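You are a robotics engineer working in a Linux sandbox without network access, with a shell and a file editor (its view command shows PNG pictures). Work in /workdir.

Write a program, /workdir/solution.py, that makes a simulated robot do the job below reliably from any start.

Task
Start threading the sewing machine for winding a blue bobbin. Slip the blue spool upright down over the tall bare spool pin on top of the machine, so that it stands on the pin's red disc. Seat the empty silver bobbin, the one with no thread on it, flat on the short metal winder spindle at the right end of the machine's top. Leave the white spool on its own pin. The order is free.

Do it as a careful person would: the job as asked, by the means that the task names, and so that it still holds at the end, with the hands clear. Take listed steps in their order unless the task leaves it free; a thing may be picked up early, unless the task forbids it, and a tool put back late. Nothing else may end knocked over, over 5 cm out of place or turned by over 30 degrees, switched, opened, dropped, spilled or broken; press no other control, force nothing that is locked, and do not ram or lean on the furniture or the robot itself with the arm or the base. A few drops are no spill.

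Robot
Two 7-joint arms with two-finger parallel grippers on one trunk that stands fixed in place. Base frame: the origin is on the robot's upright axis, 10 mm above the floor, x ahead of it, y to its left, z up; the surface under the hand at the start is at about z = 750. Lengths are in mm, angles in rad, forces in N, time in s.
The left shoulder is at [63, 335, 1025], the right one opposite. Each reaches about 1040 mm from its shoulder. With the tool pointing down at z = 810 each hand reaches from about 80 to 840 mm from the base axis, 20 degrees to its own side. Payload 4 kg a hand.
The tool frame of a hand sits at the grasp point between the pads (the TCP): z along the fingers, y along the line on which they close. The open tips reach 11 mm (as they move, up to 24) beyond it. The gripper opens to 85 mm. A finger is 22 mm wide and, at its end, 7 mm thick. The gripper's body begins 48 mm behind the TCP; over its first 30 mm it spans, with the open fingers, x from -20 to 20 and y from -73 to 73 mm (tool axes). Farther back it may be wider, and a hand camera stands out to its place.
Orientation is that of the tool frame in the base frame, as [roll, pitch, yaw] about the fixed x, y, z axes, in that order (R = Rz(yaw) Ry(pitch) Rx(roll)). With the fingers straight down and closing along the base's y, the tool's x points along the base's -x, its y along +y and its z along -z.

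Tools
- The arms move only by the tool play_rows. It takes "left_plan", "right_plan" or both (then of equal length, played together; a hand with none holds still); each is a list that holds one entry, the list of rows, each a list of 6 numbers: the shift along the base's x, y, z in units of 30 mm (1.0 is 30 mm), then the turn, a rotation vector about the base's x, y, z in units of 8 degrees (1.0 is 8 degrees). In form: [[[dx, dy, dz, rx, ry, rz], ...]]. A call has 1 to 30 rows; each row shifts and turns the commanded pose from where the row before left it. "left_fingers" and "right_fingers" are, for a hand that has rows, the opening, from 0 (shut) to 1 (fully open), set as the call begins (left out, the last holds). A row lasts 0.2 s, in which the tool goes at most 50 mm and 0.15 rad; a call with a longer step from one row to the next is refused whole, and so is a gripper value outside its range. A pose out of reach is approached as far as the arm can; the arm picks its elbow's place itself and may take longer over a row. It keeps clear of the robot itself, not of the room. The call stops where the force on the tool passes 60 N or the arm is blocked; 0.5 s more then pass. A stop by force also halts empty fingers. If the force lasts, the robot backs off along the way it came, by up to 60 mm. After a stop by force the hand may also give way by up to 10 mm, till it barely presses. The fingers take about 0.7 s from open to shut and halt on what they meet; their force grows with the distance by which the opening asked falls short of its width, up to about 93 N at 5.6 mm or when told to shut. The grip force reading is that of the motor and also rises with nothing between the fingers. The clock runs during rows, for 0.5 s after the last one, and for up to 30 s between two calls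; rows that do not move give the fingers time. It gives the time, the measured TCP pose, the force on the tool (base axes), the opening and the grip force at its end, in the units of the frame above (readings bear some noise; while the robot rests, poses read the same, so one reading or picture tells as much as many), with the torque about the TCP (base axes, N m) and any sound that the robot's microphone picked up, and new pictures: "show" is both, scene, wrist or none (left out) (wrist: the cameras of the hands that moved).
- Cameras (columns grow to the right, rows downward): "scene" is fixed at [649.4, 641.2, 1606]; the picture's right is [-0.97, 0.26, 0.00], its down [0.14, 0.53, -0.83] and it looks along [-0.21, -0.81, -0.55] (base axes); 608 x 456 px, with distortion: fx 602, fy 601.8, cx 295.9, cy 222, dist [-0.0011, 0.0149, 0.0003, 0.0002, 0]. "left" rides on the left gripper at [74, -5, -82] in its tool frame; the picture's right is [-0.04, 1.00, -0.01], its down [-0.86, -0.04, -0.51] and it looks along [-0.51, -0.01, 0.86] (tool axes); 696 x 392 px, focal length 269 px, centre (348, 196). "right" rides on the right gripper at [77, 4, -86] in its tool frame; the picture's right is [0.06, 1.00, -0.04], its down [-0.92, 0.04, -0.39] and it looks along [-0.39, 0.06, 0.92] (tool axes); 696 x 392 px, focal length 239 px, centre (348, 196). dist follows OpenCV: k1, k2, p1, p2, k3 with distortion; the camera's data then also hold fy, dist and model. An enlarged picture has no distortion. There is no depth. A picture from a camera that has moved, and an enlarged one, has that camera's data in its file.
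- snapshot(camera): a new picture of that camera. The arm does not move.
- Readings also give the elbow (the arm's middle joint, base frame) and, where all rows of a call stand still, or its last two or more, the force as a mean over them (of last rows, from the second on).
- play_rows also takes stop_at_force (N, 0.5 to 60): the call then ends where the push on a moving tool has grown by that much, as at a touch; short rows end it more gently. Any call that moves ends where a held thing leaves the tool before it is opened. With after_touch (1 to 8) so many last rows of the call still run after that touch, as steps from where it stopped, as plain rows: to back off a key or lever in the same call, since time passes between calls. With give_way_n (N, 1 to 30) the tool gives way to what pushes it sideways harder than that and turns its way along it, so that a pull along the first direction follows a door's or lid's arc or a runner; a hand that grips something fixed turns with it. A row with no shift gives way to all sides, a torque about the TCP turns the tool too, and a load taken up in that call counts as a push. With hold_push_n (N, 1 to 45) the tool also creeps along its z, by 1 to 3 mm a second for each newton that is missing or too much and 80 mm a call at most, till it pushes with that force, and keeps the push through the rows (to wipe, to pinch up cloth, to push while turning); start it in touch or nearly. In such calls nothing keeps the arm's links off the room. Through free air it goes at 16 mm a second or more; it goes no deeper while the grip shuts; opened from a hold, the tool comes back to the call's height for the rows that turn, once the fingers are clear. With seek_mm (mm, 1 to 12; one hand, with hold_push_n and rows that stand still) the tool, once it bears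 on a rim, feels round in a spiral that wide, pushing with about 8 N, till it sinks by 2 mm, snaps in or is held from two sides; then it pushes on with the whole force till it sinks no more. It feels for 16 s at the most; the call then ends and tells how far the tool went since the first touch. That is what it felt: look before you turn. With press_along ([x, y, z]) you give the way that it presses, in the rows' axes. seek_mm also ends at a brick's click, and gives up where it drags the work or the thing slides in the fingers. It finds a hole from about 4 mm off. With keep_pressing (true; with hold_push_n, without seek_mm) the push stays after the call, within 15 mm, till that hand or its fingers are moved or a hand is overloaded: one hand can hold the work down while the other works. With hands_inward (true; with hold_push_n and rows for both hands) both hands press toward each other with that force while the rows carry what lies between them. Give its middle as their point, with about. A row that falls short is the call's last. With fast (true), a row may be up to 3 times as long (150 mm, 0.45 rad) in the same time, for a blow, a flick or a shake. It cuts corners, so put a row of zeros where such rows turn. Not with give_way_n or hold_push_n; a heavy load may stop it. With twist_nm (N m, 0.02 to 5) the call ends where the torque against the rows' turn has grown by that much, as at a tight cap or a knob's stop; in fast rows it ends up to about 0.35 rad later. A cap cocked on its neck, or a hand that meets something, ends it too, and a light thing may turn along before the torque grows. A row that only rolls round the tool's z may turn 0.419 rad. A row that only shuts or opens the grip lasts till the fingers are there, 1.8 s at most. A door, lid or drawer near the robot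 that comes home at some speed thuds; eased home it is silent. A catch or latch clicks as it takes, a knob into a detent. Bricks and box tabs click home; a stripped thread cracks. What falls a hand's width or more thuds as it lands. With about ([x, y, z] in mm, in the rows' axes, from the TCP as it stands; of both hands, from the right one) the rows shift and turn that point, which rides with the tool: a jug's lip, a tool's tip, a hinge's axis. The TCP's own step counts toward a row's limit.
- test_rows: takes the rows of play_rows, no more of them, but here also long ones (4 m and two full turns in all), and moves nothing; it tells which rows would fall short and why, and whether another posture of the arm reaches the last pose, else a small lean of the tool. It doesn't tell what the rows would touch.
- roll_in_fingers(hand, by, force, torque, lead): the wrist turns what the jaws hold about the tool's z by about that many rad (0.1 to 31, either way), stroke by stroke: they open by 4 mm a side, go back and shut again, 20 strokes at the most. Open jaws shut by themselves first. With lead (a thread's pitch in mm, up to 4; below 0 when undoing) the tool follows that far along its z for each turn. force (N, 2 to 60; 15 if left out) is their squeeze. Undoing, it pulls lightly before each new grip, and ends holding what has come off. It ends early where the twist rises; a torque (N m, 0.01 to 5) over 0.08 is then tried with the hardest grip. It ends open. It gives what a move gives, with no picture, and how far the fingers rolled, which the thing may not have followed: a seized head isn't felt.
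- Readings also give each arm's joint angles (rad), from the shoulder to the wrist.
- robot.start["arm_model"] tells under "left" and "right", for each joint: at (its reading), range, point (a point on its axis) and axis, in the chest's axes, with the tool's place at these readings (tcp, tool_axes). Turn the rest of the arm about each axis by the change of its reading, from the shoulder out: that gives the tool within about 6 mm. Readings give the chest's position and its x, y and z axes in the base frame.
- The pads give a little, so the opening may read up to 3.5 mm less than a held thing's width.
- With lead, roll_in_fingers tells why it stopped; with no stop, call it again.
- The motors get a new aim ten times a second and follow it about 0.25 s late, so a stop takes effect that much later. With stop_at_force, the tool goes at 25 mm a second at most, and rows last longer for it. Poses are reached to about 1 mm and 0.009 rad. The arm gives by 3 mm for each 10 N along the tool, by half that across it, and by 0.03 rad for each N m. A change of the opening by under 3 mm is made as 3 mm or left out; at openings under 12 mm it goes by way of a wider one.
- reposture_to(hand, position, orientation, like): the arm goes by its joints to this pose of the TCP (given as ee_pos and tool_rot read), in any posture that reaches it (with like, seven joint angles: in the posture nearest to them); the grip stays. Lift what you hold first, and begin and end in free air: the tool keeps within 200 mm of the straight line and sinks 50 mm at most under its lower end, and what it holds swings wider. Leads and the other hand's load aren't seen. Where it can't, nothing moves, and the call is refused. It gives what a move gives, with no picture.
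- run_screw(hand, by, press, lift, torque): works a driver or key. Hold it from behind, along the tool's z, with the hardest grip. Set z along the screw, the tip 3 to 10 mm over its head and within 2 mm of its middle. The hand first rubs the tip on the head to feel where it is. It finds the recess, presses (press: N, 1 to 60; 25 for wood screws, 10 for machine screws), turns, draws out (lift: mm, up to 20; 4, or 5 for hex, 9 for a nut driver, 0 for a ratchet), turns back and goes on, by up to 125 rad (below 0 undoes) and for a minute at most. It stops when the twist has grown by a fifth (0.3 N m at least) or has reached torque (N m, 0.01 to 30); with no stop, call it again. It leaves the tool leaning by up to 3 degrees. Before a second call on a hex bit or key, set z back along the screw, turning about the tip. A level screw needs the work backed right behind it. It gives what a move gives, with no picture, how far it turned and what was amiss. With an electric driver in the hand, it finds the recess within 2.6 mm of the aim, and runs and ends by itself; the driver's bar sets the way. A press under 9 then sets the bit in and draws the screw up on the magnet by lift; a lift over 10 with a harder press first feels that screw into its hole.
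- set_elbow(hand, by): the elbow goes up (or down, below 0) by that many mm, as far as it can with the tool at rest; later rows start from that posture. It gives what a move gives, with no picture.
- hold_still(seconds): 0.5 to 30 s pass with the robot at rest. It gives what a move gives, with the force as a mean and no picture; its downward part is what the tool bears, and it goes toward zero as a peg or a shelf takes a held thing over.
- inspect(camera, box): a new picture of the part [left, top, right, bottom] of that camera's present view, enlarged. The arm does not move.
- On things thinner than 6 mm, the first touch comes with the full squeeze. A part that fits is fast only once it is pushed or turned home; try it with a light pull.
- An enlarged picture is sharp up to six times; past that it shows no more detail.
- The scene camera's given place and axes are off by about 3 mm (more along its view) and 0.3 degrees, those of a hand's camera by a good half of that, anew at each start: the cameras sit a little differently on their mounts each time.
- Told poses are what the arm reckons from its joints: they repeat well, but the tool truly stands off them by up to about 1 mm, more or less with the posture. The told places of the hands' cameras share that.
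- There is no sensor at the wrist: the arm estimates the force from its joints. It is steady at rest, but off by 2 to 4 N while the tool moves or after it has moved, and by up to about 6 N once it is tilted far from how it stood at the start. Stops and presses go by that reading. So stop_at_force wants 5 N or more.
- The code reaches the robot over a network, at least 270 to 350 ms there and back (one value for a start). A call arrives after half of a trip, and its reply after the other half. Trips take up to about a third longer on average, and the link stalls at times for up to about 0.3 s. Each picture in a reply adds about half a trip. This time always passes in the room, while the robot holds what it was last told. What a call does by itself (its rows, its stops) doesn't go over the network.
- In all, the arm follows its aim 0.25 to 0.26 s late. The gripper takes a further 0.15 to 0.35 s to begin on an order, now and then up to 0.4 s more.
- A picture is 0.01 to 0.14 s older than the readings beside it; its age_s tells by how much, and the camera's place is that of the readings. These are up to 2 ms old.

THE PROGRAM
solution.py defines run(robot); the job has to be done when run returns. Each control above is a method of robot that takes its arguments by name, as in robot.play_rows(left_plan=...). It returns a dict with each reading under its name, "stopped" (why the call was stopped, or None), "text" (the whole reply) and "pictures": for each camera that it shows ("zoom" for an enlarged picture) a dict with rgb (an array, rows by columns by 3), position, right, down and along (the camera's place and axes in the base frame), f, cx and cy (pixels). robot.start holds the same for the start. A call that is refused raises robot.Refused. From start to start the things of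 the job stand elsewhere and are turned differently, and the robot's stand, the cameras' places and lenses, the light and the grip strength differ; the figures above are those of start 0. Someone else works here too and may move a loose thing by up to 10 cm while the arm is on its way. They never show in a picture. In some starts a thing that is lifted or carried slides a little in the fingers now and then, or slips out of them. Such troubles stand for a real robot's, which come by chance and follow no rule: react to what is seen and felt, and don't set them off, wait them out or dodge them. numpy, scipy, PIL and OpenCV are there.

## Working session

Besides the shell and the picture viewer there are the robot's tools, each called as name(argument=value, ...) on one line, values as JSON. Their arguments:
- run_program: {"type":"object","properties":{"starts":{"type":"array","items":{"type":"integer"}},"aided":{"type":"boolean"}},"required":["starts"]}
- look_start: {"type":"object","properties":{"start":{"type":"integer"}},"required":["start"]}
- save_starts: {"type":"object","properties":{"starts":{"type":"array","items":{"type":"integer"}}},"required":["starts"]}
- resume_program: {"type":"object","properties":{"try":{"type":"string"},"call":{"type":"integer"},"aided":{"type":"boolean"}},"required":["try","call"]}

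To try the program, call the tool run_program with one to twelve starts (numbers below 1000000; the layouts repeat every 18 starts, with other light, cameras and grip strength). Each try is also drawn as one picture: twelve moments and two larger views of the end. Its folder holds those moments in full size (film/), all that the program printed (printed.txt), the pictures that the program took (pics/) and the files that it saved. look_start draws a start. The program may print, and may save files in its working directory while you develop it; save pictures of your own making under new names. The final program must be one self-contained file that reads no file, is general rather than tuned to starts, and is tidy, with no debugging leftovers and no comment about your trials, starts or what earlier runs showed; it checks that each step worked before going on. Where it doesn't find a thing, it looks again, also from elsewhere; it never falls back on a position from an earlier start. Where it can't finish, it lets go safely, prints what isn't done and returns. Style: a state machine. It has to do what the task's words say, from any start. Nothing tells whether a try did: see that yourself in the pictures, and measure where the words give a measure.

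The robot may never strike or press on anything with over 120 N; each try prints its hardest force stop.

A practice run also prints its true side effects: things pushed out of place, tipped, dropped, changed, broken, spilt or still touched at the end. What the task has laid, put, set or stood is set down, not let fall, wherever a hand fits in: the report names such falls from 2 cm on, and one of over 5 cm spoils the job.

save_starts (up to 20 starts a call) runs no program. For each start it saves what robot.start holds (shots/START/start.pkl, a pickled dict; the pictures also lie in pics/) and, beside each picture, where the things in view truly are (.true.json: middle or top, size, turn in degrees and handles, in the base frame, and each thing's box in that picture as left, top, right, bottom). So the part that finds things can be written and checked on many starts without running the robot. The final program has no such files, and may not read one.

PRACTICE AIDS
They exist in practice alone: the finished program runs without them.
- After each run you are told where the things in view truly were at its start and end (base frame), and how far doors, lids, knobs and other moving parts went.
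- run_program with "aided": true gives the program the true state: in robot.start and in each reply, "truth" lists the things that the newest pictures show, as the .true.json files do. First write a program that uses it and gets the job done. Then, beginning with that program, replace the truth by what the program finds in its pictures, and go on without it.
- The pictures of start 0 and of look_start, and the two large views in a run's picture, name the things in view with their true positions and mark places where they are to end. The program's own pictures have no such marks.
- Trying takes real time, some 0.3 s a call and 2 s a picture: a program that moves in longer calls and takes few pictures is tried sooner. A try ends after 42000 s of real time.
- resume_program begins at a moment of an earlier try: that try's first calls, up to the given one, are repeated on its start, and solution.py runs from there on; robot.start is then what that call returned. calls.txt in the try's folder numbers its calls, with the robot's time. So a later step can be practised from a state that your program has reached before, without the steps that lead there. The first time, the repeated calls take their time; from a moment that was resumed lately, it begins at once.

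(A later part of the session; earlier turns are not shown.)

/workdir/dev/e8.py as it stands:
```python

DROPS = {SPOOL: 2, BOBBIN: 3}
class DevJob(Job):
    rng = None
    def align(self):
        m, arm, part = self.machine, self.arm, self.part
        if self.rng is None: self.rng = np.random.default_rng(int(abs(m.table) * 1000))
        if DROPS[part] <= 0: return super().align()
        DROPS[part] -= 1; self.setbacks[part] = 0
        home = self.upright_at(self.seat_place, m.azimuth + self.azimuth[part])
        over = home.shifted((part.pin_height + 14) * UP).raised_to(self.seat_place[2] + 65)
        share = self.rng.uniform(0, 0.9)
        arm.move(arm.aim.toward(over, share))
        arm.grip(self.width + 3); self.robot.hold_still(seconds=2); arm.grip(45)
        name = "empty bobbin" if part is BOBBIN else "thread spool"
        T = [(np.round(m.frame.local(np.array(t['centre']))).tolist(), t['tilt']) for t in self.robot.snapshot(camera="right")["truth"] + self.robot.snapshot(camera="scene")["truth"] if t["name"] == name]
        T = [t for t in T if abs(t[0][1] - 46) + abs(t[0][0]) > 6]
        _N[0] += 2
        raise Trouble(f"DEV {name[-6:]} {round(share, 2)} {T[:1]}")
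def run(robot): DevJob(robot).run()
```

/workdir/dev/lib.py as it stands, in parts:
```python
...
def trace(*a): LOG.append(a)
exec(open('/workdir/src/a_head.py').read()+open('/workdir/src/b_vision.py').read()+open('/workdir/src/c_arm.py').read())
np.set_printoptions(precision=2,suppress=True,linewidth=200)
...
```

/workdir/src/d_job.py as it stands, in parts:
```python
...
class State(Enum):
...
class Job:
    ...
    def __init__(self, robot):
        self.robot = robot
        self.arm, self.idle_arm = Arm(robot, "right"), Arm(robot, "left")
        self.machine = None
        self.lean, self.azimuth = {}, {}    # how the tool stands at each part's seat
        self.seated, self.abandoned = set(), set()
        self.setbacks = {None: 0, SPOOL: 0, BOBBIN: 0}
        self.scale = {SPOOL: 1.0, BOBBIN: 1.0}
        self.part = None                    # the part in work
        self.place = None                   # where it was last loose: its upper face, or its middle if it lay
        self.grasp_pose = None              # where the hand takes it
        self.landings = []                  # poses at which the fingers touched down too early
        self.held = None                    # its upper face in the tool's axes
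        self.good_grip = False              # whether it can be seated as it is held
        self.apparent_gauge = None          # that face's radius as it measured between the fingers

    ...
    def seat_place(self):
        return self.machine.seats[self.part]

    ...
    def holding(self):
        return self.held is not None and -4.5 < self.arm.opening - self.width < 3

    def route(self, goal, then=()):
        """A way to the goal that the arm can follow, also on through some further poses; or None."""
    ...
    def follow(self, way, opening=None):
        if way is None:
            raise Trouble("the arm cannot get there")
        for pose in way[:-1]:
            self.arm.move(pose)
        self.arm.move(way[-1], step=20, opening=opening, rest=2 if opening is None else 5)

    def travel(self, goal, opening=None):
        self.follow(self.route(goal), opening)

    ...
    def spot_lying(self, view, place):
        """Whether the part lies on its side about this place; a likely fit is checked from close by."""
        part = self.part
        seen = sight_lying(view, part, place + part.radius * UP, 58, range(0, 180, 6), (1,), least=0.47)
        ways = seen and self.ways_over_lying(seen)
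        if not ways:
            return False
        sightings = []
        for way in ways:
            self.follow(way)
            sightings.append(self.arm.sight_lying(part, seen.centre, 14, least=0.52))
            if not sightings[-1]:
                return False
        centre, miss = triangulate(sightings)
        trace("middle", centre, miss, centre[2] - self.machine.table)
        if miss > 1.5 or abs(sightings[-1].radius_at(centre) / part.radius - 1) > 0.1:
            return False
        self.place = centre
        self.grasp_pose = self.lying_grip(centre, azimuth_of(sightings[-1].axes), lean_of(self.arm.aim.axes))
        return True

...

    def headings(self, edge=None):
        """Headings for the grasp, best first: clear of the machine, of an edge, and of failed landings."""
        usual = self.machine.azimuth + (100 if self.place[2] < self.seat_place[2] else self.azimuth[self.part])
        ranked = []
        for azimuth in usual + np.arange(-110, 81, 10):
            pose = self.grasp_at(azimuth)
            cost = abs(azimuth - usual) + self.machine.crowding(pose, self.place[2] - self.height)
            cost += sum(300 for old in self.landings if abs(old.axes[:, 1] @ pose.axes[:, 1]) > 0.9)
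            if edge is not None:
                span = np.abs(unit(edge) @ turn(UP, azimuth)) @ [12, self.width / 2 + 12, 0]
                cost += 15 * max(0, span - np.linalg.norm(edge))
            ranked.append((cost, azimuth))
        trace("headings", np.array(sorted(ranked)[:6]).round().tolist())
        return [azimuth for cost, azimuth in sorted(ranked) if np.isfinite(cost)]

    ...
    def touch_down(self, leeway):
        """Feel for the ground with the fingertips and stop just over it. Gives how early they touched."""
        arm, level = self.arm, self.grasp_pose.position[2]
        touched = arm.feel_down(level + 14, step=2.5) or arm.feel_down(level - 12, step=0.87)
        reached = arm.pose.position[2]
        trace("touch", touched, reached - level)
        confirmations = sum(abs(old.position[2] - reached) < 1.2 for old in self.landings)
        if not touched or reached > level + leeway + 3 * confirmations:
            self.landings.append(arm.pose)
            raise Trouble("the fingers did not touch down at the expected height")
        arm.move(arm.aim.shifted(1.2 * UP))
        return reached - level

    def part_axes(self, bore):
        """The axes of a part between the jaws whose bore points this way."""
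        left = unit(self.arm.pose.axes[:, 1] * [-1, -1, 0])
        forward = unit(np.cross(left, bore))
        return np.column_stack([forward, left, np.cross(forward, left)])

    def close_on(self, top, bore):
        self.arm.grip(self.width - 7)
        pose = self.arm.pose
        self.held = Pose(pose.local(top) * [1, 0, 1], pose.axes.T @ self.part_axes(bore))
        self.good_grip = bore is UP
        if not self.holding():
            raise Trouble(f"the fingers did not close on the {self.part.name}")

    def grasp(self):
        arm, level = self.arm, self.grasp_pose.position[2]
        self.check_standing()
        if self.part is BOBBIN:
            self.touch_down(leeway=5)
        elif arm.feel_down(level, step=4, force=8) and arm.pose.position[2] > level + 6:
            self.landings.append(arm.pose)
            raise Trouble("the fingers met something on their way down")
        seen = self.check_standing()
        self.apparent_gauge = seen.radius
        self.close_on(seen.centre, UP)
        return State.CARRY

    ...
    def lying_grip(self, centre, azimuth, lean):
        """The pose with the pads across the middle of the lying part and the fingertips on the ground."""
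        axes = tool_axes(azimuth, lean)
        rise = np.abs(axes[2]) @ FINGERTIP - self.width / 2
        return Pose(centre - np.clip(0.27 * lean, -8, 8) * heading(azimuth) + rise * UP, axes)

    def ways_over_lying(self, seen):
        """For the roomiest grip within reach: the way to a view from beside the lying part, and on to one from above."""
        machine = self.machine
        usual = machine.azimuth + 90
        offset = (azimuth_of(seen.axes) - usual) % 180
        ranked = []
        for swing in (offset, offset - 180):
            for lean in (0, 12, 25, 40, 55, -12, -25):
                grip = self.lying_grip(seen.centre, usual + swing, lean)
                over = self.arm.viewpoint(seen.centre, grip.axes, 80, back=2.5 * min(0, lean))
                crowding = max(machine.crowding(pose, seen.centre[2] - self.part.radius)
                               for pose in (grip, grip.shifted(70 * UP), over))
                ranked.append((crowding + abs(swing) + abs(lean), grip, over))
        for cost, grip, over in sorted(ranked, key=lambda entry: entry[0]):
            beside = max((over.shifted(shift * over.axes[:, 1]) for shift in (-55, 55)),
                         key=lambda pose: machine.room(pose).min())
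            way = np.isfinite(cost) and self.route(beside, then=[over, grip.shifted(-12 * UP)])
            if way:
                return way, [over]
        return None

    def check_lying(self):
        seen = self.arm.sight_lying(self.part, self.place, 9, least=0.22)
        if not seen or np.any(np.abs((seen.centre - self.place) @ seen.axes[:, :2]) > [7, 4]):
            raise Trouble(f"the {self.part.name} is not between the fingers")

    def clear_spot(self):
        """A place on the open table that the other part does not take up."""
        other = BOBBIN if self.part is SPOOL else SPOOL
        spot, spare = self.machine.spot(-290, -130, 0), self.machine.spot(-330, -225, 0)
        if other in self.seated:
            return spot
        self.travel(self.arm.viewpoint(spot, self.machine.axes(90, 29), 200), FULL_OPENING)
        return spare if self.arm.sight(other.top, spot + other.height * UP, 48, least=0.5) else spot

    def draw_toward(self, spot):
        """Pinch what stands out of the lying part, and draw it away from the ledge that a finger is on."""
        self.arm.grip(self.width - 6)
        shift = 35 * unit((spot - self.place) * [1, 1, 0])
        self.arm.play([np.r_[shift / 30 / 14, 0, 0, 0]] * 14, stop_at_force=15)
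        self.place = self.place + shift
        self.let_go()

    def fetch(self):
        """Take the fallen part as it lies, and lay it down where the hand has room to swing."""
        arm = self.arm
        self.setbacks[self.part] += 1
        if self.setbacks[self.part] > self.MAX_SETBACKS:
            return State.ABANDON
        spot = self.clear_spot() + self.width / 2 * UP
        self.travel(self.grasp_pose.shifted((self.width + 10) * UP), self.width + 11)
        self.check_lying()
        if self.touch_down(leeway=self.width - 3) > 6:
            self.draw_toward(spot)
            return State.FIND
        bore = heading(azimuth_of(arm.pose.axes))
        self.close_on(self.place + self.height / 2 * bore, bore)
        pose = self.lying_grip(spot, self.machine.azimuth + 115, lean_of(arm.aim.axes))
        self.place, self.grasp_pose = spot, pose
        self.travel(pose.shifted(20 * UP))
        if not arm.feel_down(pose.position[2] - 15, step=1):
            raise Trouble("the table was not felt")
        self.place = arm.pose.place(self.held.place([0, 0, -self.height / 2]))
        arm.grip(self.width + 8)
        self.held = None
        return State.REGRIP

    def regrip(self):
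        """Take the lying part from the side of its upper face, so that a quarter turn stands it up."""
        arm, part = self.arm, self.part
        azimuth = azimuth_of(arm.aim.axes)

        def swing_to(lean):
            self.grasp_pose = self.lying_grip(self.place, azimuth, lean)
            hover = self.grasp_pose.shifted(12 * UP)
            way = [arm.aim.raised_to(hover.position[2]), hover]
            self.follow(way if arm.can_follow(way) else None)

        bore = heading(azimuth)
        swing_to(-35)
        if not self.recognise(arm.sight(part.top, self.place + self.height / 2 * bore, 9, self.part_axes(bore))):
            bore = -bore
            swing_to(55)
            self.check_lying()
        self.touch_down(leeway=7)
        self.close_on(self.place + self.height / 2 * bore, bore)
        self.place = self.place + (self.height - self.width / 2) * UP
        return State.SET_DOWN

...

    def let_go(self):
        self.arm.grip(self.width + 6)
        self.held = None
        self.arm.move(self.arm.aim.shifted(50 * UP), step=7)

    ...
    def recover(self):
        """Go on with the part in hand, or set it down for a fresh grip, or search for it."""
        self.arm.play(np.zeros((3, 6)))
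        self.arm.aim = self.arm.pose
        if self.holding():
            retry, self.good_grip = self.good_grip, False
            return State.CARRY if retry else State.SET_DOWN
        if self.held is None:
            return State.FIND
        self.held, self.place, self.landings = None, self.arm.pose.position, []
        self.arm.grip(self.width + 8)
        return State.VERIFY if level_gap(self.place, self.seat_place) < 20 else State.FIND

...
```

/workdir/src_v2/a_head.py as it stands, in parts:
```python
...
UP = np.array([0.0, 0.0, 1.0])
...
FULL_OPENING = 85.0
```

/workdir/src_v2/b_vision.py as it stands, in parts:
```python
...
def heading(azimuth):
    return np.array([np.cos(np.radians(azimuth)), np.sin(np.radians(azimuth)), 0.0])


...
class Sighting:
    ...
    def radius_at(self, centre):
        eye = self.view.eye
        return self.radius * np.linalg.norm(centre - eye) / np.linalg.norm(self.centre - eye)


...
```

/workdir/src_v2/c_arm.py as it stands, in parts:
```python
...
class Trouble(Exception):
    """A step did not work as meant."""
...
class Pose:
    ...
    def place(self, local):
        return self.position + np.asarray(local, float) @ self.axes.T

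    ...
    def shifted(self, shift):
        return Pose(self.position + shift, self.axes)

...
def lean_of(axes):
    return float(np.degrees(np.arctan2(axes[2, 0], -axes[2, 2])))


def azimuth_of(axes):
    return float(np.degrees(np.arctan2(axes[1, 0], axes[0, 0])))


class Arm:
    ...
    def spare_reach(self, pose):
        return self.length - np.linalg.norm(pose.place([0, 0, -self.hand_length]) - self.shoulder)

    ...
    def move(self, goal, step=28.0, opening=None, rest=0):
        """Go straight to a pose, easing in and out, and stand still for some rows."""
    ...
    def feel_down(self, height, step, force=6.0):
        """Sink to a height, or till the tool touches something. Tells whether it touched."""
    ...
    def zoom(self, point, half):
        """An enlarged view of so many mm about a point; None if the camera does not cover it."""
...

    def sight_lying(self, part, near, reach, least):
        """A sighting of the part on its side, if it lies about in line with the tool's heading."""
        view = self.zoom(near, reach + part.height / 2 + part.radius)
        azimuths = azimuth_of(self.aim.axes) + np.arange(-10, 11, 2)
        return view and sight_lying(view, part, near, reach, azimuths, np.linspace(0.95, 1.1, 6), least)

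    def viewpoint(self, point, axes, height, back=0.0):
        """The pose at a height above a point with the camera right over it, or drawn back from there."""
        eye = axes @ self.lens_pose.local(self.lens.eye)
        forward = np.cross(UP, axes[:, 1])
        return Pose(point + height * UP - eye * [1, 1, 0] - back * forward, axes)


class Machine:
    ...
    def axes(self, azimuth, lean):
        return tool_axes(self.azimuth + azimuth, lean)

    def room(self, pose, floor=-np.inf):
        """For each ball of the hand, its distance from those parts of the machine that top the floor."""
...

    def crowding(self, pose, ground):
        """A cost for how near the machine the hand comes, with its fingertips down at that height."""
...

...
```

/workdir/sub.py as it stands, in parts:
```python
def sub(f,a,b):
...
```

View /tmp/m.png

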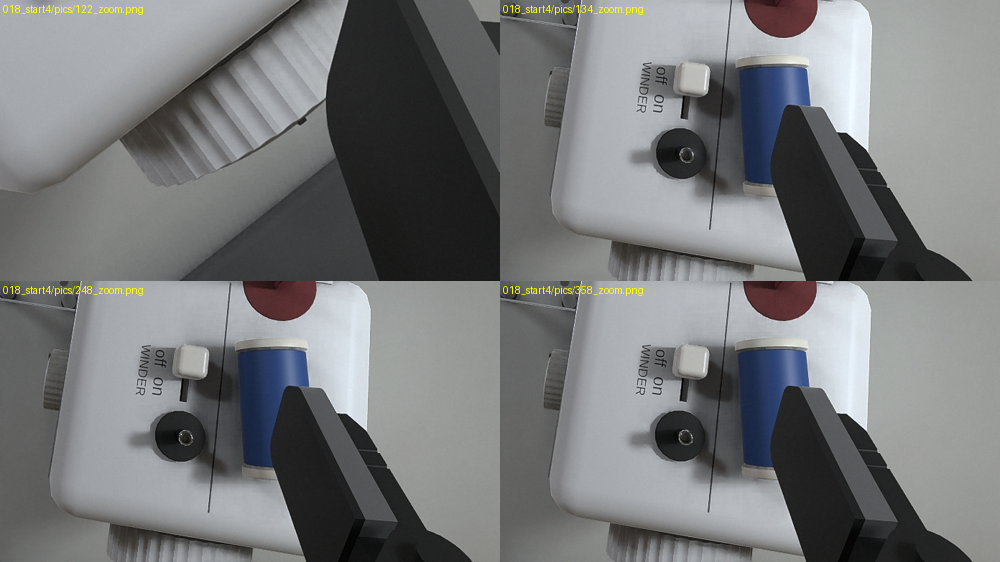

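```bash
cd /workdir && python3 - <<'E'
from sub import sub
import re
sub('c_arm.py','''    def sight_lying(self, part, near, reach, least):
        """A sighting of the part on its side, if it lies about in line with the tool's heading."""
        view = self.zoom(near, reach + part.height / 2 + part.radius)
        azimuths = azimuth_of(self.aim.axes) + np.arange(-10, 11, 2)
''','''    def sight_lying(self, part, near, azimuth, reach, least):
        """A sighting of the part on its side, if its bore runs about along that azimuth."""
        view = self.zoom(near, reach + part.height / 2 + part.radius)
        azimuths = azimuth + np.arange(-10, 11, 2)
''')
sub('d_job.py','''        for way in ways:
            self.follow(way)
            sightings.append(self.arm.sight_lying(part, seen.centre, 14, least=0.52))
''','''        for way, opening in zip(ways, (16, FULL_OPENING)):
            self.follow(way, opening)
            sightings.append(self.arm.sight_lying(part, seen.centre, azimuth_of(seen.axes), 14, least=0.52))
''')
sub('d_job.py','''        if miss > 1.5 or abs(sightings[-1].radius_at(centre) / part.radius - 1) > 0.1:
            return False
        self.place = centre
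        self.grasp_pose = self.lying_grip(centre, azimuth_of(sightings[-1].axes), lean_of(self.arm.aim.axes))
''','''        if miss > 2.5 or abs(sightings[-1].radius_at(centre) / part.radius - 1) > 0.1:
            return False
        self.place, self.lie = centre, azimuth_of(sightings[-1].axes)
        square = self.lie + 90 * round((azimuth_of(self.arm.aim.axes) - self.lie) / 90)
        self.grasp_pose = self.lying_grip(centre, square, lean_of(self.arm.aim.axes))
''')
sub('d_job.py','''        self.grasp_pose = None              # where the hand takes it
''','''        self.lie = None                     # the azimuth of its bore, if it lay
        self.grasp_pose = None              # where the hand takes it
''')
sub('d_job.py','''        self.good_grip = False              # whether''','''        self.span = None                    # its width between the fingers
        self.good_grip = False              # whether''')
sub('d_job.py','''-4.5 < self.arm.opening - self.width < 3''','''-4.5 < self.arm.opening - self.span < 3''')
sub('d_job.py','''    def close_on(self, top, bore):
        self.arm.grip(self.width - 7)
''','''    def close_on(self, top, bore, span):
        self.span = span
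        self.arm.grip(span - 7)
''')
sub('d_job.py','self.close_on(seen.centre, UP)','self.close_on(seen.centre, UP, self.width)')
sub('d_job.py','''        self.arm.grip(self.width + 6)
''','''        self.arm.grip(self.span + 6)
''')
sub('d_job.py','''        self.arm.grip(self.width + 8)
        return State.VERIFY''','''        self.arm.grip(self.span + 8)
        return State.VERIFY''')
sub('d_job.py','''            cost = abs(azimuth - usual) + self.machine.crowding(pose, self.place[2] - self.height)
            cost += sum(300 for old in self.landings if abs(old.axes[:, 1] @ pose.axes[:, 1]) > 0.9)
''','''            cost = abs(azimuth - usual) + self.hindrance(pose, self.place[2] - self.height)
''')
sub('d_job.py','''    def headings(self, edge=None):''','''    def hindrance(self, pose, ground):
        """A cost for a grasp that crowds the machine, or whose jaws stand as they did in a failed landing."""
        repeats = sum(abs(old.axes[:, 1] @ pose.axes[:, 1]) > 0.9 for old in self.landings)
        return self.machine.crowding(pose, ground) + 300 * repeats

    def headings(self, edge=None):''')
s=open('src/d_job.py').read()
a=s.index('    def ways_over_lying'); b=s.index('    def clear_spot')
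s=s[:a]+'''    def ways_over_lying(self, seen):
        """For the roomiest grip within reach: the way to a view from beside the lying part, and on to one from above."""
        machine = self.machine
        usual, usual_lean = (90, 0) if seen.centre[2] < self.seat_place[2] else (40, 40)
        offset = (azimuth_of(seen.axes) - machine.azimuth - usual) % 90
        ranked = []
        for swing in offset + np.array([-180, -90, 0, 90]):
            for lean in (0, 12, 25, 40, 55, -12, -25):
                grip = self.lying_grip(seen.centre, machine.azimuth + usual + swing, lean)
                over = self.arm.viewpoint(seen.centre, grip.axes, 80, back=2.5 * min(0, lean))
                endwise = abs(grip.axes[:, 1] @ seen.axes[:, 0]) > 0.7
                cost = max(self.hindrance(pose, seen.centre[2] - self.part.radius)
                           for pose in (grip, grip.shifted(70 * UP), over))
                ranked.append((cost + abs(swing) + abs(lean - usual_lean) + 60 * endwise, grip, over, endwise))
        for cost, grip, over, endwise in sorted(ranked, key=lambda entry: entry[0]):
            jaws = grip.axes[:, 1]
            beside = max((over.shifted(55 * side) for side in ([np.cross(jaws, UP)] if endwise else [jaws, -jaws])),
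                         key=lambda pose: min(machine.room(pose).min(), self.arm.spare_reach(pose)))
            way = np.isfinite(cost) and self.route(beside, then=[over, grip.shifted(-12 * UP)])
            if way:
                return way, [over]
        return None

    def check_lying(self):
        seen = self.arm.sight_lying(self.part, self.place, self.lie, 9, least=0.22)
        if not seen or np.any(np.abs((seen.centre - self.place) @ self.part_axes(UP)[:, :2]) > [7, 4]):
            raise Trouble(f"the {self.part.name} is not between the fingers")

'''+s[b:]
a=s.index('    def draw_toward'); b=s.index('    def regrip')
s=s[:a]+'''    def fetch(self):
        """Take the fallen part across or endwise, and lay it down where the hand has room to swing."""
        arm = self.arm
        self.setbacks[self.part] += 1
        if self.setbacks[self.part] > self.MAX_SETBACKS:
            return State.ABANDON
        endwise = abs(self.grasp_pose.axes[:, 1] @ heading(self.lie)) > 0.7
        span = self.height if endwise else self.width
        spot = self.clear_spot() + self.width / 2 * UP
        self.travel(self.grasp_pose.shifted((self.width + 10) * UP), span + 11)
        self.check_lying()
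        self.touch_down(leeway=0.7 * self.width)
        forward = heading(azimuth_of(arm.pose.axes))
        self.close_on(self.place + self.height / 2 * forward, forward, span)
        self.place, self.lie, self.landings = spot, self.machine.azimuth + 115, []
        azimuth, lean = (self.lie - 90, 0) if endwise else (self.lie, lean_of(arm.aim.axes))
        self.grasp_pose = self.lying_grip(spot, azimuth, lean)
        self.travel(self.grasp_pose.shifted(28 * UP))
        if not arm.feel_down(self.grasp_pose.position[2] - 15, step=1):
            raise Trouble("the table was not felt")
        self.place = arm.pose.place(self.held.place([0, 0, -self.height / 2]))
        self.let_go(rise=12)
        return State.FIND if endwise else State.REGRIP

'''+s[b:]
open('src/d_job.py','w').write(s)
sub('d_job.py','''        azimuth = azimuth_of(arm.aim.axes)

        def swing_to(lean):
            self.grasp_pose = self.lying_grip(self.place, azimuth, lean)
''','''
        def swing_to(lean):
            self.grasp_pose = self.lying_grip(self.place, self.lie, lean)
''')
sub('d_job.py','''        bore = heading(azimuth)
        swing_to(-35)''','''        bore = heading(self.lie)
        swing_to(-35)''')
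sub('d_job.py','''        self.close_on(self.place + self.height / 2 * bore, bore)
        self.place = self.place + (self''','''        self.close_on(self.place + self.height / 2 * bore, bore, self.width)
        self.place = self.place + (self''')
sub('d_job.py','''    def let_go(self):
        self.arm.grip(self.span + 6)
        self.held = None
        self.arm.move(self.arm.aim.shifted(50 * UP), step=7)''','''    def let_go(self, rise=50):
        self.arm.grip(self.span + 7)
        self.held = None
        self.arm.move(self.arm.aim.shifted(rise * UP), step=7)''')
sub('d_job.py','''        """Feel for the ground with the fingertips and stop just over it. Gives how early they touched."""''','''        """Feel for the ground with the fingertips and stop just over it."""''')
sub('d_job.py','''        arm.move(arm.aim.shifted(1.2 * UP))
        return reached - level
''','''        arm.move(arm.aim.shifted(1.2 * UP))
''')
E
grep -n "self.width" src/d_job.py | cut -c1-150; ./build.sh dev dev/e8.py
```

```text
286:                span = np.abs(unit(edge) @ turn(UP, azimuth)) @ [12, self.width / 2 + 12, 0]
311:        self.follow(way, self.width + (9 if part is BOBBIN else 14))
366:        self.close_on(seen.centre, UP, self.width)
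374:        rise = np.abs(axes[2]) @ FINGERTIP - self.width / 2
421:        span = self.height if endwise else self.width
422:        spot = self.clear_spot() + self.width / 2 * UP
423:        self.travel(self.grasp_pose.shifted((self.width + 10) * UP), span + 11)
425:        self.touch_down(leeway=0.7 * self.width)
455:        self.close_on(self.place + self.height / 2 * bore, bore, self.width)
456:        self.place = self.place + (self.height - self.width / 2) * UP
1240 solution.py
```

run_program(starts=[4,6,7], aided=true)

```text
start 4: the program ran to its end; ended at 2025 s after 1117 calls; force stops 0; side effects: none; picture: runs/019_start4/film.png
truly, at the start (base frame, mm): thread spool middle [423.0, -65.0, 786.0], turned -89.0 degrees; right spool pin top [675.0, 24.0, 1054.0], turned -89.0 degrees; empty bobbin middle [414.0, -194.0, 768.0], turned -171.0 degrees; bobbin winder top [643.0, -43.0, 1056.0], turned -89.0 degrees; thread tension dial middle [607.0, 156.0, 1025.0], turned to -0.0 degrees (shut -90.0, open 90.0); take-up lever middle [630.0, 211.0, 1047.0], slid to 0.0 (shut -1.0, open 51.0); bobbin winder switch middle [642.0, -15.0, 1060.0], slid to 0.0 (shut 0.0, open 10.0); thread spool middle [675.0, 70.0, 1078.0], turned -89.0 degrees; speed slider middle [610.0, 94.0, 997.0], slid to 20.0 (shut 0.0, open 40.0); spool thread middle [652.0, 170.0, 1038.0]; bobbin winder spindle middle [643.0, -43.0, 1057.0], turned to 0.0 degrees (shut 0.0, open 360.0); stitch pattern dial middle [585.0, -25.0, 947.0], turned to -60.0 degrees (shut -60.0, open 60.0); handwheel middle [657.0, -94.0, 997.0], turned to 0.0 degrees (shut 0.0, open 360.0)
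truly, at the end (base frame, mm): thread spool middle [676.0, 24.0, 1078.0], turned -86.0 degrees; right spool pin top [675.0, 24.0, 1054.0], turned -89.0 degrees; empty bobbin middle [696.0, 11.0, 1059.0], turned 131.0 degrees; bobbin winder top [643.0, -43.0, 1056.0], turned -89.0 degrees; bobbin winder spindle middle [643.0, -43.0, 1057.0], turned to 0.1 degrees (shut 0.0, open 360.0); bobbin winder switch middle [642.0, -15.0, 1060.0], slid to 0.0 (shut 0.0, open 10.0); handwheel middle [657.0, -93.0, 997.0], turned to -0.0 degrees (shut 0.0, open 360.0); stitch pattern dial middle [585.0, -25.0, 947.0], turned to -60.0 degrees (shut -60.0, open 60.0); thread spool middle [674.0, 70.0, 1078.0], turned -89.0 degrees; stitch length dial middle [585.0, -25.0, 883.0], turned to -50.0 degrees (shut -100.0, open 100.0); speed slider middle [610.0, 94.0, 997.0], slid to 20.0 (shut 0.0, open 40.0); sewing machine power switch middle [626.0, -86.0, 847.0], slid to 10.0 (shut 0.0, open 10.0); thread tension dial middle [607.0, 157.0, 1025.0], turned to -0.0 degrees (shut -90.0, open 90.0); sewing machine middle [655.0, 98.0, 935.0], turned -89.0 degrees; spool thread middle [651.0, 170.0, 1038.0]; take-up lever middle [630.0, 211.0, 1047.0], slid to 0.0 (shut -1.0, open 51.0)
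truly, parts that move: thread tension dial turns from -90 (shut) to 90 (open) degrees: -0 at the start, -0 to -0 on the way, -0 at the end; take-up lever slides from -1 (shut) to 51 (open) mm: 0 at the start, 0 to 0 on the way, 0 at the end; bobbin winder switch slides from 0 (shut) to 10 (open) mm: 0 at the start, 0 to 0 on the way, 0 at the end; speed slider slides from 0 (shut) to 40 (open) mm: 20 at the start, 20 to 20 on the way, 20 at the end; bobbin winder spindle turns from 0 (shut) to 360 (open) degrees: 0 at the start, 0 to 0.1 on the way, 0.1 at the end; stitch pattern dial turns from -60 (shut) to 60 (open) degrees: -60 at the start, -60 to -60 on the way, -60 at the end; handwheel turns from 0 (shut) to 360 (open) degrees: 0 at the start, 0 to 0 on the way, -0 at the end; stitch length dial turns from -100 (shut) to 100 (open) degrees: -50 at the start, -50 to -50 on the way, -50 at the end
approach: the blue spool is no longer where it was seen
align: DEV  spool 0.66 [([-5.0, -16.0, 25.0], 2)]
align: DEV  spool 0.42 [([-41.0, -13.0, 12.0], 90)]
fetch: the blue spool is not between the fingers
fetch: the blue spool is not between the fingers
align: DEV bobbin 0.56 [([21.0, -13.0, 6.0], 0)]
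verify: the empty bobbin is not seen on its seat
approach: the arm fell short of its aim
find: the arm fell short of its aim
approach: the arm fell short of its aim
find: the arm fell short of its aim
approach: the arm fell short of its aim
find: the arm fell short of its aim
approach: the arm fell short of its aim
find: the arm fell short of its aim
approach: the arm fell short of its aim
find: the arm fell short of its aim
approach: the arm fell short of its aim
The blue spool is seated.
NOT DONE: the empty bobbin is not seated.

start 6: the program ran to its end; ended at 1543 s after 778 calls; force stops 0; side effects: spool blue was dropped, not set down; picture: runs/019_start6/film.png
truly, at the start (base frame, mm): thread spool middle [412.0, -78.0, 789.0], turned -91.0 degrees; right spool pin top [667.0, 4.0, 1056.0], turned -91.0 degrees; empty bobbin middle [305.0, -97.0, 771.0], turned -157.0 degrees; bobbin winder top [632.0, -62.0, 1059.0], turned -91.0 degrees; thread tension dial middle [602.0, 138.0, 1028.0], turned to -0.0 degrees (shut -90.0, open 90.0); take-up lever middle [626.0, 192.0, 1050.0], slid to 0.0 (shut -1.0, open 51.0); speed slider middle [603.0, 75.0, 1000.0], slid to 20.0 (shut 0.0, open 40.0); thread spool middle [667.0, 50.0, 1080.0], turned -91.0 degrees; spool thread middle [647.0, 151.0, 1041.0]; bobbin winder spindle middle [632.0, -62.0, 1060.0], turned to 0.0 degrees (shut 0.0, open 360.0); bobbin winder switch middle [633.0, -34.0, 1063.0], slid to 0.0 (shut 0.0, open 10.0); handwheel middle [646.0, -113.0, 1000.0], turned to 0.0 degrees (shut 0.0, open 360.0); stitch pattern dial middle [575.0, -42.0, 950.0], turned to -60.0 degrees (shut -60.0, open 60.0)
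truly, at the end (base frame, mm): thread spool middle [632.0, 23.0, 1067.0], turned 56.0 degrees; right spool pin top [667.0, 4.0, 1056.0], turned -91.0 degrees; empty bobbin middle [632.0, -62.0, 1065.0], turned 150.0 degrees; bobbin winder top [632.0, -62.0, 1059.0], turned -91.0 degrees; bobbin winder spindle middle [632.0, -62.0, 1060.0], turned to 0.1 degrees (shut 0.0, open 360.0); bobbin winder switch middle [633.0, -34.0, 1063.0], slid to 0.0 (shut 0.0, open 10.0); handwheel middle [646.0, -113.0, 1000.0], turned to 0.0 degrees (shut 0.0, open 360.0); stitch pattern dial middle [575.0, -42.0, 950.0], turned to -60.0 degrees (shut -60.0, open 60.0); thread spool middle [667.0, 50.0, 1080.0], turned -91.0 degrees; stitch length dial middle [575.0, -42.0, 886.0], turned to -50.0 degrees (shut -100.0, open 100.0); speed slider middle [603.0, 75.0, 1000.0], slid to 20.0 (shut 0.0, open 40.0); sewing machine power switch middle [615.0, -105.0, 850.0], slid to 10.0 (shut 0.0, open 10.0); thread tension dial middle [602.0, 138.0, 1028.0], turned to -0.0 degrees (shut -90.0, open 90.0); sewing machine middle [649.0, 79.0, 938.0], turned -91.0 degrees; spool thread middle [647.0, 151.0, 1041.0]; take-up lever middle [626.0, 192.0, 1050.0], slid to 0.0 (shut -1.0, open 51.0)
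truly, parts that move: thread tension dial turns from -90 (shut) to 90 (open) degrees: -0 at the start, -0 to -0 on the way, -0 at the end; take-up lever slides from -1 (shut) to 51 (open) mm: 0 at the start, 0 to 0 on the way, 0 at the end; speed slider slides from 0 (shut) to 40 (open) mm: 20 at the start, 20 to 20 on the way, 20 at the end; bobbin winder spindle turns from 0 (shut) to 360 (open) degrees: 0 at the start, 0 to 2.5 on the way, 0.1 at the end; bobbin winder switch slides from 0 (shut) to 10 (open) mm: 0 at the start, 0 to 0 on the way, 0 at the end; handwheel turns from 0 (shut) to 360 (open) degrees: 0 at the start, 0 to 0 on the way, 0 at the end; stitch pattern dial turns from -60 (shut) to 60 (open) degrees: -60 at the start, -60 to -60 on the way, -60 at the end; stitch length dial turns from -100 (shut) to 100 (open) degrees: -50 at the start, -50 to -50 on the way, -50 at the end
approach: the blue spool is no longer where it was seen
align: DEV  spool 0.35 [([-36.0, 17.0, 11.0], 92)]
fetch: the arm fell short of its aim
find: the arm fell short of its aim
fetch: the fingers did not touch down at the expected height
find: the blue spool was not found within reach
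find: the blue spool was not found within reach
align: DEV bobbin 0.78 [([-2.0, -26.0, 5.0], 0)]
verify: the empty bobbin is not seen on its seat
align: DEV bobbin 0.04 [([-6.0, -46.0, 5.0], 0)]
align: DEV bobbin 0.73 [([-5.0, -61.0, 5.0], 180)]
verify: the empty bobbin is not seen on its seat
NOT DONE: the blue spool is not seated.
The empty bobbin is seated.

start 7: the program ran to its end; ended at 1404 s after 796 calls; force stops 0; side effects: none; picture: runs/019_start7/film.png
truly, at the start (base frame, mm): thread spool middle [452.0, -31.0, 782.0], turned -96.0 degrees; right spool pin top [714.0, 25.0, 1050.0], turned -96.0 degrees; empty bobbin middle [353.0, -32.0, 764.0], turned 46.0 degrees; bobbin winder top [673.0, -37.0, 1052.0], turned -96.0 degrees; thread tension dial middle [663.0, 165.0, 1021.0], turned to -0.0 degrees (shut -90.0, open 90.0); bobbin winder spindle middle [673.0, -37.0, 1053.0], turned to 0.0 degrees (shut 0.0, open 360.0); bobbin winder switch middle [676.0, -9.0, 1056.0], slid to 0.0 (shut 0.0, open 10.0); speed slider middle [658.0, 103.0, 993.0], slid to 20.0 (shut 0.0, open 40.0); take-up lever middle [692.0, 216.0, 1043.0], slid to 0.0 (shut -1.0, open 51.0); thread spool middle [719.0, 71.0, 1074.0], turned -96.0 degrees; spool thread middle [701.0, 179.0, 1035.0]; handwheel middle [682.0, -89.0, 993.0], turned to 0.0 degrees (shut 0.0, open 360.0); stitch pattern dial middle [618.0, -12.0, 943.0], turned to -60.0 degrees (shut -60.0, open 60.0)
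truly, at the end (base frame, mm): thread spool middle [714.0, 24.0, 1074.0], turned -102.0 degrees; right spool pin top [714.0, 25.0, 1050.0], turned -96.0 degrees; empty bobbin middle [673.0, -37.0, 1058.0], turned -89.0 degrees; bobbin winder top [673.0, -37.0, 1052.0], turned -96.0 degrees; bobbin winder spindle middle [673.0, -37.0, 1053.0], turned to 20.4 degrees (shut 0.0, open 360.0); bobbin winder switch middle [676.0, -9.0, 1056.0], slid to 0.0 (shut 0.0, open 10.0); handwheel middle [682.0, -89.0, 993.0], turned to -0.0 degrees (shut 0.0, open 360.0); stitch pattern dial middle [618.0, -12.0, 943.0], turned to -60.0 degrees (shut -60.0, open 60.0); thread spool middle [719.0, 71.0, 1074.0], turned -96.0 degrees; stitch length dial middle [618.0, -12.0, 879.0], turned to -50.0 degrees (shut -100.0, open 100.0); speed slider middle [658.0, 103.0, 993.0], slid to 20.0 (shut 0.0, open 40.0); sewing machine power switch middle [652.0, -78.0, 843.0], slid to 10.0 (shut 0.0, open 10.0); thread tension dial middle [663.0, 165.0, 1021.0], turned to -0.0 degrees (shut -90.0, open 90.0); sewing machine middle [703.0, 101.0, 931.0], turned -96.0 degrees; spool thread middle [701.0, 179.0, 1035.0]; take-up lever middle [692.0, 216.0, 1043.0], slid to 0.0 (shut -1.0, open 51.0)
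truly, parts that move: thread tension dial turns from -90 (shut) to 90 (open) degrees: -0 at the start, -0 to -0 on the way, -0 at the end; bobbin winder spindle turns from 0 (shut) to 360 (open) degrees: 0 at the start, -5.1 to 20.4 on the way, 20.4 at the end; bobbin winder switch slides from 0 (shut) to 10 (open) mm: 0 at the start, 0 to 0 on the way, 0 at the end; speed slider slides from 0 (shut) to 40 (open) mm: 20 at the start, 20 to 20 on the way, 20 at the end; take-up lever slides from -1 (shut) to 51 (open) mm: 0 at the start, 0 to 0 on the way, 0 at the end; handwheel turns from 0 (shut) to 360 (open) degrees: 0 at the start, 0 to 0 on the way, -0 at the end; stitch pattern dial turns from -60 (shut) to 60 (open) degrees: -60 at the start, -60 to -60 on the way, -60 at the end; stitch length dial turns from -100 (shut) to 100 (open) degrees: -50 at the start, -50 to -50 on the way, -50 at the end
align: DEV  spool 0.11 [([-9.0, -57.0, 23.0], 0)]
align: DEV  spool 0.0 [([-6.0, -48.0, 23.0], 0)]
align: DEV bobbin 0.28 [([-15.0, -50.0, 5.0], 0)]
verify: the empty bobbin is not seen on its seat
grasp: the fingers did not touch down at the expected height
align: DEV bobbin 0.37 [([-17.0, -51.0, 5.0], 0)]
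verify: the empty bobbin is not seen on its seat
grasp: the fingers did not touch down at the expected height
align: DEV bobbin 0.02 [([-8.0, -45.0, 5.0], 0)]
The blue spool is seated.
The empty bobbin is seated.
```

```bash
cd /workdir && grep -nE -B7 "^TROUBLE the arm fell" runs/019_start4/log.txt | cut -c1-250 | head -28; echo; grep -nE -B6 "^TROUBLE the (arm fell|fingers)" runs/019_start6/log.txt | cut -c1-230 | head -30; echo; grep -E -B3 "^TROUBLE the blue spool is not betw" runs/019_start4/log.txt | cut -c1-200; grep -E "^middle" runs/019_start4/log.txt
```

```text
988-test every row is in reach
989-  t 1157.2 r [ 395.1 -150.4 1187.5] err [-2.64  0.71 -0.16] F [-1.2, -1.1, 0.3] open 85.3 0.1 q [-2.37 -0.04 -2.23  1.58 -0.7   1.57  1.65]  [(' spool', [675.0, 25.0, 1078.0], 0), ('bobbin', [696.0, 11.0, 1059.0], 0), (' spool', [675.0, 70.0, 107
990-  t 1160.1 r [ 396.1 -150.3  930.3] err [-1.64  0.81 -0.36] F [-1.6, -0.6, 1.7] open 85.3 0.0 q [-2.62 -0.41 -2.33  2.16 -1.07  1.17  2.45]  [(' spool', [675.0, 25.0, 1078.0], 0), ('bobbin', [696.0, 11.0, 1059.0], 0), (' spool', [675.0, 70.0, 107
991-  t 1162.8 r [ 395.8 -150.3 1158.5] err [-1.94  0.81 -0.16] F [-2.7, -0.5, -0.4] open 85.3 0.1 q [-2.33 -0.06 -2.19  1.67 -0.71  1.51  1.72]  [(' spool', [675.0, 25.0, 1078.0], 0), ('bobbin', [696.0, 11.0, 1059.0], 0), (' spool', [675.0, 70.0, 10
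992-  t 1166.4 r [ 692.5    3.4 1157.3] err [-2.63  0.18 -1.36] F [-3.0, -1.0, -0.6] open 85.3 0.1 q [-2.94 -1.02 -2.51  0.02 -1.29  1.83  1.04]  [(' spool', [675.0, 25.0, 1078.0], 0), ('bobbin', [696.0, 11.0, 1059.0], 0), (' spool', [675.0, 70.0, 10
993-  t 1168.8 r [ 690.     2.1 1123.8] err [-5.13 -1.12  9.27] F [-6.3, -4.7, 10.2] open 31.0 3.1 q [-2.81 -0.92 -2.43  0.45 -1.24  1.73  1.31] {'right_fingers': 0.3493240004089634} [(' spool', [676.0, 25.0, 1078.0], 0), ('bobbin', [696.0, 11.0, 105
994-  t 1170.7 r [ 690.     2.1 1123.8] err [-5.13 -1.12  9.27] F [-6.2, -4.7, 10.1] open 31.0 3.2 q [-2.81 -0.92 -2.43  0.45 -1.24  1.73  1.31]  [(' spool', [676.0, 25.0, 1078.0], 0), ('bobbin', [696.0, 11.0, 1059.0], 0), (' spool', [675.0, 70.0, 10
995:TROUBLE the arm fell short of its aim
996-STATE RECOVER empty bobbin
997-  t 1172.2 r [ 690.     2.1 1123.8] err [-5.13 -1.12  9.27] F [-6.4, -4.7, 10.2] open 31.0 3.1 q [-2.81 -0.92 -2.43  0.45 -1.24  1.73  1.31]  [(' spool', [676.0, 25.0, 1078.0], 0), ('bobbin', [696.0, 11.0, 1059.0], 0), (' spool', [675.0, 70.0, 10
998-STATE FIND empty bobbin
999-test every row is in reach
1000-  t 1173.8 r [ 693.     4.1 1148.3] err [  3.     2.   -10.36] F [-2.7, -1.3, -0.8] open 29.5 0.1 q [-2.88 -0.97 -2.45  0.2  -1.28  1.8   1.15]  [(' spool', [676.0, 25.0, 1078.0], 0), ('bobbin', [696.0, 11.0, 1059.0], 0), (' spool', [675.0, 70.0
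1001-  t 1175.6 r [ 693.     4.  1148.8] err [ 3.    1.9  -9.86] F [-2.8, -1.1, -0.8] open 29.5 0.0 q [-2.88 -0.96 -2.45  0.2  -1.28  1.79  1.15]  [(' spool', [676.0, 25.0, 1078.0], 0), ('bobbin', [696.0, 11.0, 1059.0], 0), (' spool', [675.0, 70.0, 1
1002:TROUBLE the arm fell short of its aim
--
1136-test every row is in reach
1137-  t 1325.8 r [ 395.6 -150.1 1188.8] err [-2.14  1.01  1.14] F [-1.9, -1.3, -0.2] open 85.3 0.0 q [-2.26 -0.07 -2.09  1.58 -0.72  1.59  1.66]  [(' spool', [676.0, 25.0, 1078.0], 0), ('bobbin', [696.0, 11.0, 1059.0], 0), (' spool', [675.0, 70.0, 1
1138-  t 1328.7 r [ 396.  -150.5  931. ] err [-1.74  0.61  0.34] F [-2.3, -1.3, -0.5] open 85.3 0.0 q [-2.53 -0.46 -2.2   2.15 -1.1   1.25  2.48]  [(' spool', [676.0, 25.0, 1078.0], 0), ('bobbin', [696.0, 11.0, 1059.0], 0), (' spool', [675.0, 70.0, 1
1139-  t 1331.3 r [ 395.9 -150.1 1159.6] err [-1.84  1.01  0.94] F [-2.1, -2.7, -1.2] open 85.3 0.0 q [-2.22 -0.08 -2.04  1.66 -0.73  1.53  1.73]  [(' spool', [676.0, 25.0, 1078.0], 0), ('bobbin', [696.0, 11.0, 1059.0], 0), (' spool', [675.0, 70.0, 1
1140-  t 1335.1 r [ 692.1    3.6 1157.9] err [-2.99  0.34 -0.76] F [-2.3, -1.8, -0.9] open 85.3 0.0 q [-2.94 -1.01 -2.5   0.04 -1.29  1.83  1.04]  [(' spool', [676.0, 25.0, 1078.0], 0), ('bobbin', [696.0, 11.0, 1059.0], 0), (' spool', [675.0, 70.0, 1
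1141-  t 1337.6 r [ 689.8    1.9 1123.3] err [-5.29 -1.36  8.77] F [-5.7, -3.9, 9.8] open 31.7 4.0 q [-2.82 -0.93 -2.43  0.41 -1.25  1.75  1.28] {'right_fingers': 0.3493240004089634} [(' spool', [676.0, 25.0, 1078.0], 0), ('bobbin', [696.0, 11.0, 105
1142-  t 1339.5 r [ 689.8    1.9 1123.3] err [-5.29 -1.36  8.77] F [-5.9, -3.9, 9.8] open 31.7 3.9 q [-2.82 -0.93 -2.43  0.41 -1.25  1.75  1.28]  [(' spool', [676.0, 25.0, 1078.0], 0), ('bobbin', [696.0, 11.0, 1059.0], 0), (' spool', [675.0, 70.0, 10
1143:TROUBLE the arm fell short of its aim
1144-STATE RECOVER empty bobbin
1145-  t 1340.9 r [ 689.8    1.9 1123.3] err [-5.29 -1.36  8.77] F [-5.8, -3.8, 9.9] open 31.7 3.8 q [-2.82 -0.93 -2.43  0.41 -1.25  1.75  1.28]  [(' spool', [676.0, 25.0, 1078.0], 0), ('bobbin', [696.0, 11.0, 1059.0], 0), (' spool', [675.0, 70.0, 10
1146-STATE FIND empty bobbin
1147-test every row is in reach

225-  pic 65
226-test every row is in reach
227-  t 249.5 r [ 370.6 -153.2 1163.2] err [-0.28  0.36  0.05] F [1.4, -1.7, 1.2] open 85.2 0.0 q [-1.15  0.42 -1.77  1.59 -0.    1.35  0.99]  [(' spool', [632.0, 21.0, 1068.0], 92), ('bobbin', [305.0, -97.0, 771.0], 0), (' spool'
228-  t 252.9 r [ 630.1   15.1 1163.3] err [0.5  0.93 0.15] F [1.5, -1.8, 0.5] open 85.2 0.1 q [-0.1   0.59 -0.94  1.13  0.26  0.96  0.32]  [(' spool', [632.0, 21.0, 1068.0], 92), ('bobbin', [305.0, -97.0, 771.0], 0), (' spool', [
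229-  t 255.3 r [ 631.4   12.8 1125.3] err [ 1.8  -1.37 10.38] F [1.4, -4.7, 12.6] open 60.4 3.4 q [-0.13  0.59 -0.92  1.27  0.27  0.81  0.32] {'right_fingers': 0.6937597030887133} [(' spool', [632.0, 21.0, 1068.0], 92), ('bobbin'
230-  t 257.1 r [ 631.3   12.8 1125.3] err [ 1.7  -1.37 10.38] F [1.2, -4.8, 12.5] open 60.4 2.6 q [-0.13  0.59 -0.92  1.27  0.27  0.81  0.32]  [(' spool', [632.0, 21.0, 1068.0], 92), ('bobbin', [305.0, -97.0, 771.0], 0), (' spool
231:TROUBLE the arm fell short of its aim
232-STATE RECOVER blue spool
233-  t 258.6 r [ 631.3   12.8 1125.3] err [ 1.7  -1.37 10.38] F [1.3, -4.8, 12.5] open 60.4 3.6 q [-0.13  0.59 -0.92  1.27  0.27  0.81  0.32]  [(' spool', [632.0, 21.0, 1068.0], 92), ('bobbin', [305.0, -97.0, 771.0], 0), (' spool
234-STATE FIND blue spool
235-test every row is in reach
236-  t 260.2 r [ 630.1   14.9 1152.3] err [ -1.2    2.1  -10.85] F [2.7, -0.8, 0.6] open 59.2 0.0 q [-0.11  0.59 -0.95  1.16  0.28  0.93  0.31]  [(' spool', [632.0, 21.0, 1068.0], 92), ('bobbin', [305.0, -97.0, 771.0], 0), (' spo
237-  t 262.1 r [ 629.8   14.9 1153.2] err [-1.5   2.1  -9.95] F [2.7, -1.1, 0.6] open 59.2 0.0 q [-0.12  0.59 -0.95  1.16  0.27  0.93  0.31]  [(' spool', [632.0, 21.0, 1068.0], 92), ('bobbin', [305.0, -97.0, 771.0], 0), (' spool'
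238:TROUBLE the arm fell short of its aim
--
358-  t 406.2 r [ 630.3   14.5 1162.6] err [ 0.68  0.52 -0.55] F [0.9, -2.4, 0.9] open 85.2 0.0 q [-2.45 -0.5  -2.47  1.14 -0.87  1.18  0.99]  [(' spool', [632.0, 21.0, 1068.0], 92), ('bobbin', [305.0, -97.0, 771.0], 0), (' spool'
359-  t 408.6 r [ 629.4   13.6 1118.1] err [-0.22 -0.38 -0.03] F [-1.3, -2.5, 3.4] open 59.6 0.1 q [-2.44 -0.5  -2.49  1.27 -0.91  1.06  1.09] {'right_fingers': 0.6937597030887133} [(' spool', [632.0, 21.0, 1068.0], 92), ('bobbin'
360-  pic 110
361-lying 0.73 [ 634.1    20.61 1070.45] 146.0 0.95 [40.99 56.62 95.81]
362-  t 411.8 r [ 630.5   12.7 1117.4] err [0. 0. 0.] F [-0.6, -3.4, 1.8] open 59.6 0.0 q [-2.43 -0.5  -2.48  1.28 -0.92  1.06  1.09] {'stop_at_force': 6.0} [(' spool', [632.0, 21.0, 1068.0], 92), ('bobbin', [305.0, -97.0, 771.0],
363-touch True 35.26
364:TROUBLE the fingers did not touch down at the expected height

  t 412.2 r [ 633.4    1.8 1114.1] err [-0.25 -0.23  0.18] F [-3.3, -0.8, 0.4] open 59.0 0.0 q [-2.71 -0.74 -2.52  0.86 -1.1   1.62  1.53] {'right_fingers': 0.6980882660715436} [(' spool', [634.0, 10.
  pic 113
lying 0.75 [ 627.42    9.44 1066.14] 2.0 1.1 [20.92 32.   56.41]
TROUBLE the blue spool is not between the fingers
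--
  t 562.9 r [ 631.4    1.1 1111.5] err [ 0.06 -0.97 -0.07] F [-1.5, -1.7, -0.1] open 59.0 0.0 q [-2.7  -0.73 -2.51  0.89 -1.1   1.6   1.53] {'right_fingers': 0.6980882660715436} [(' spool', [634.0, 10
  pic 158
lying 0.75 [ 635.77   10.65 1063.78] 0.0 0.95 [22.   33.53 59.66]
TROUBLE the blue spool is not between the fingers
middle [ 633.93   10.03 1066.14] 1.45 305.48
middle [ 631.62   10.06 1063.78] 0.88 303.12
middle [ 631.32   10.05 1063.86] 1.17 303.2
middle [ 389.04 -113.05  773.09] 0.29 12.42
```

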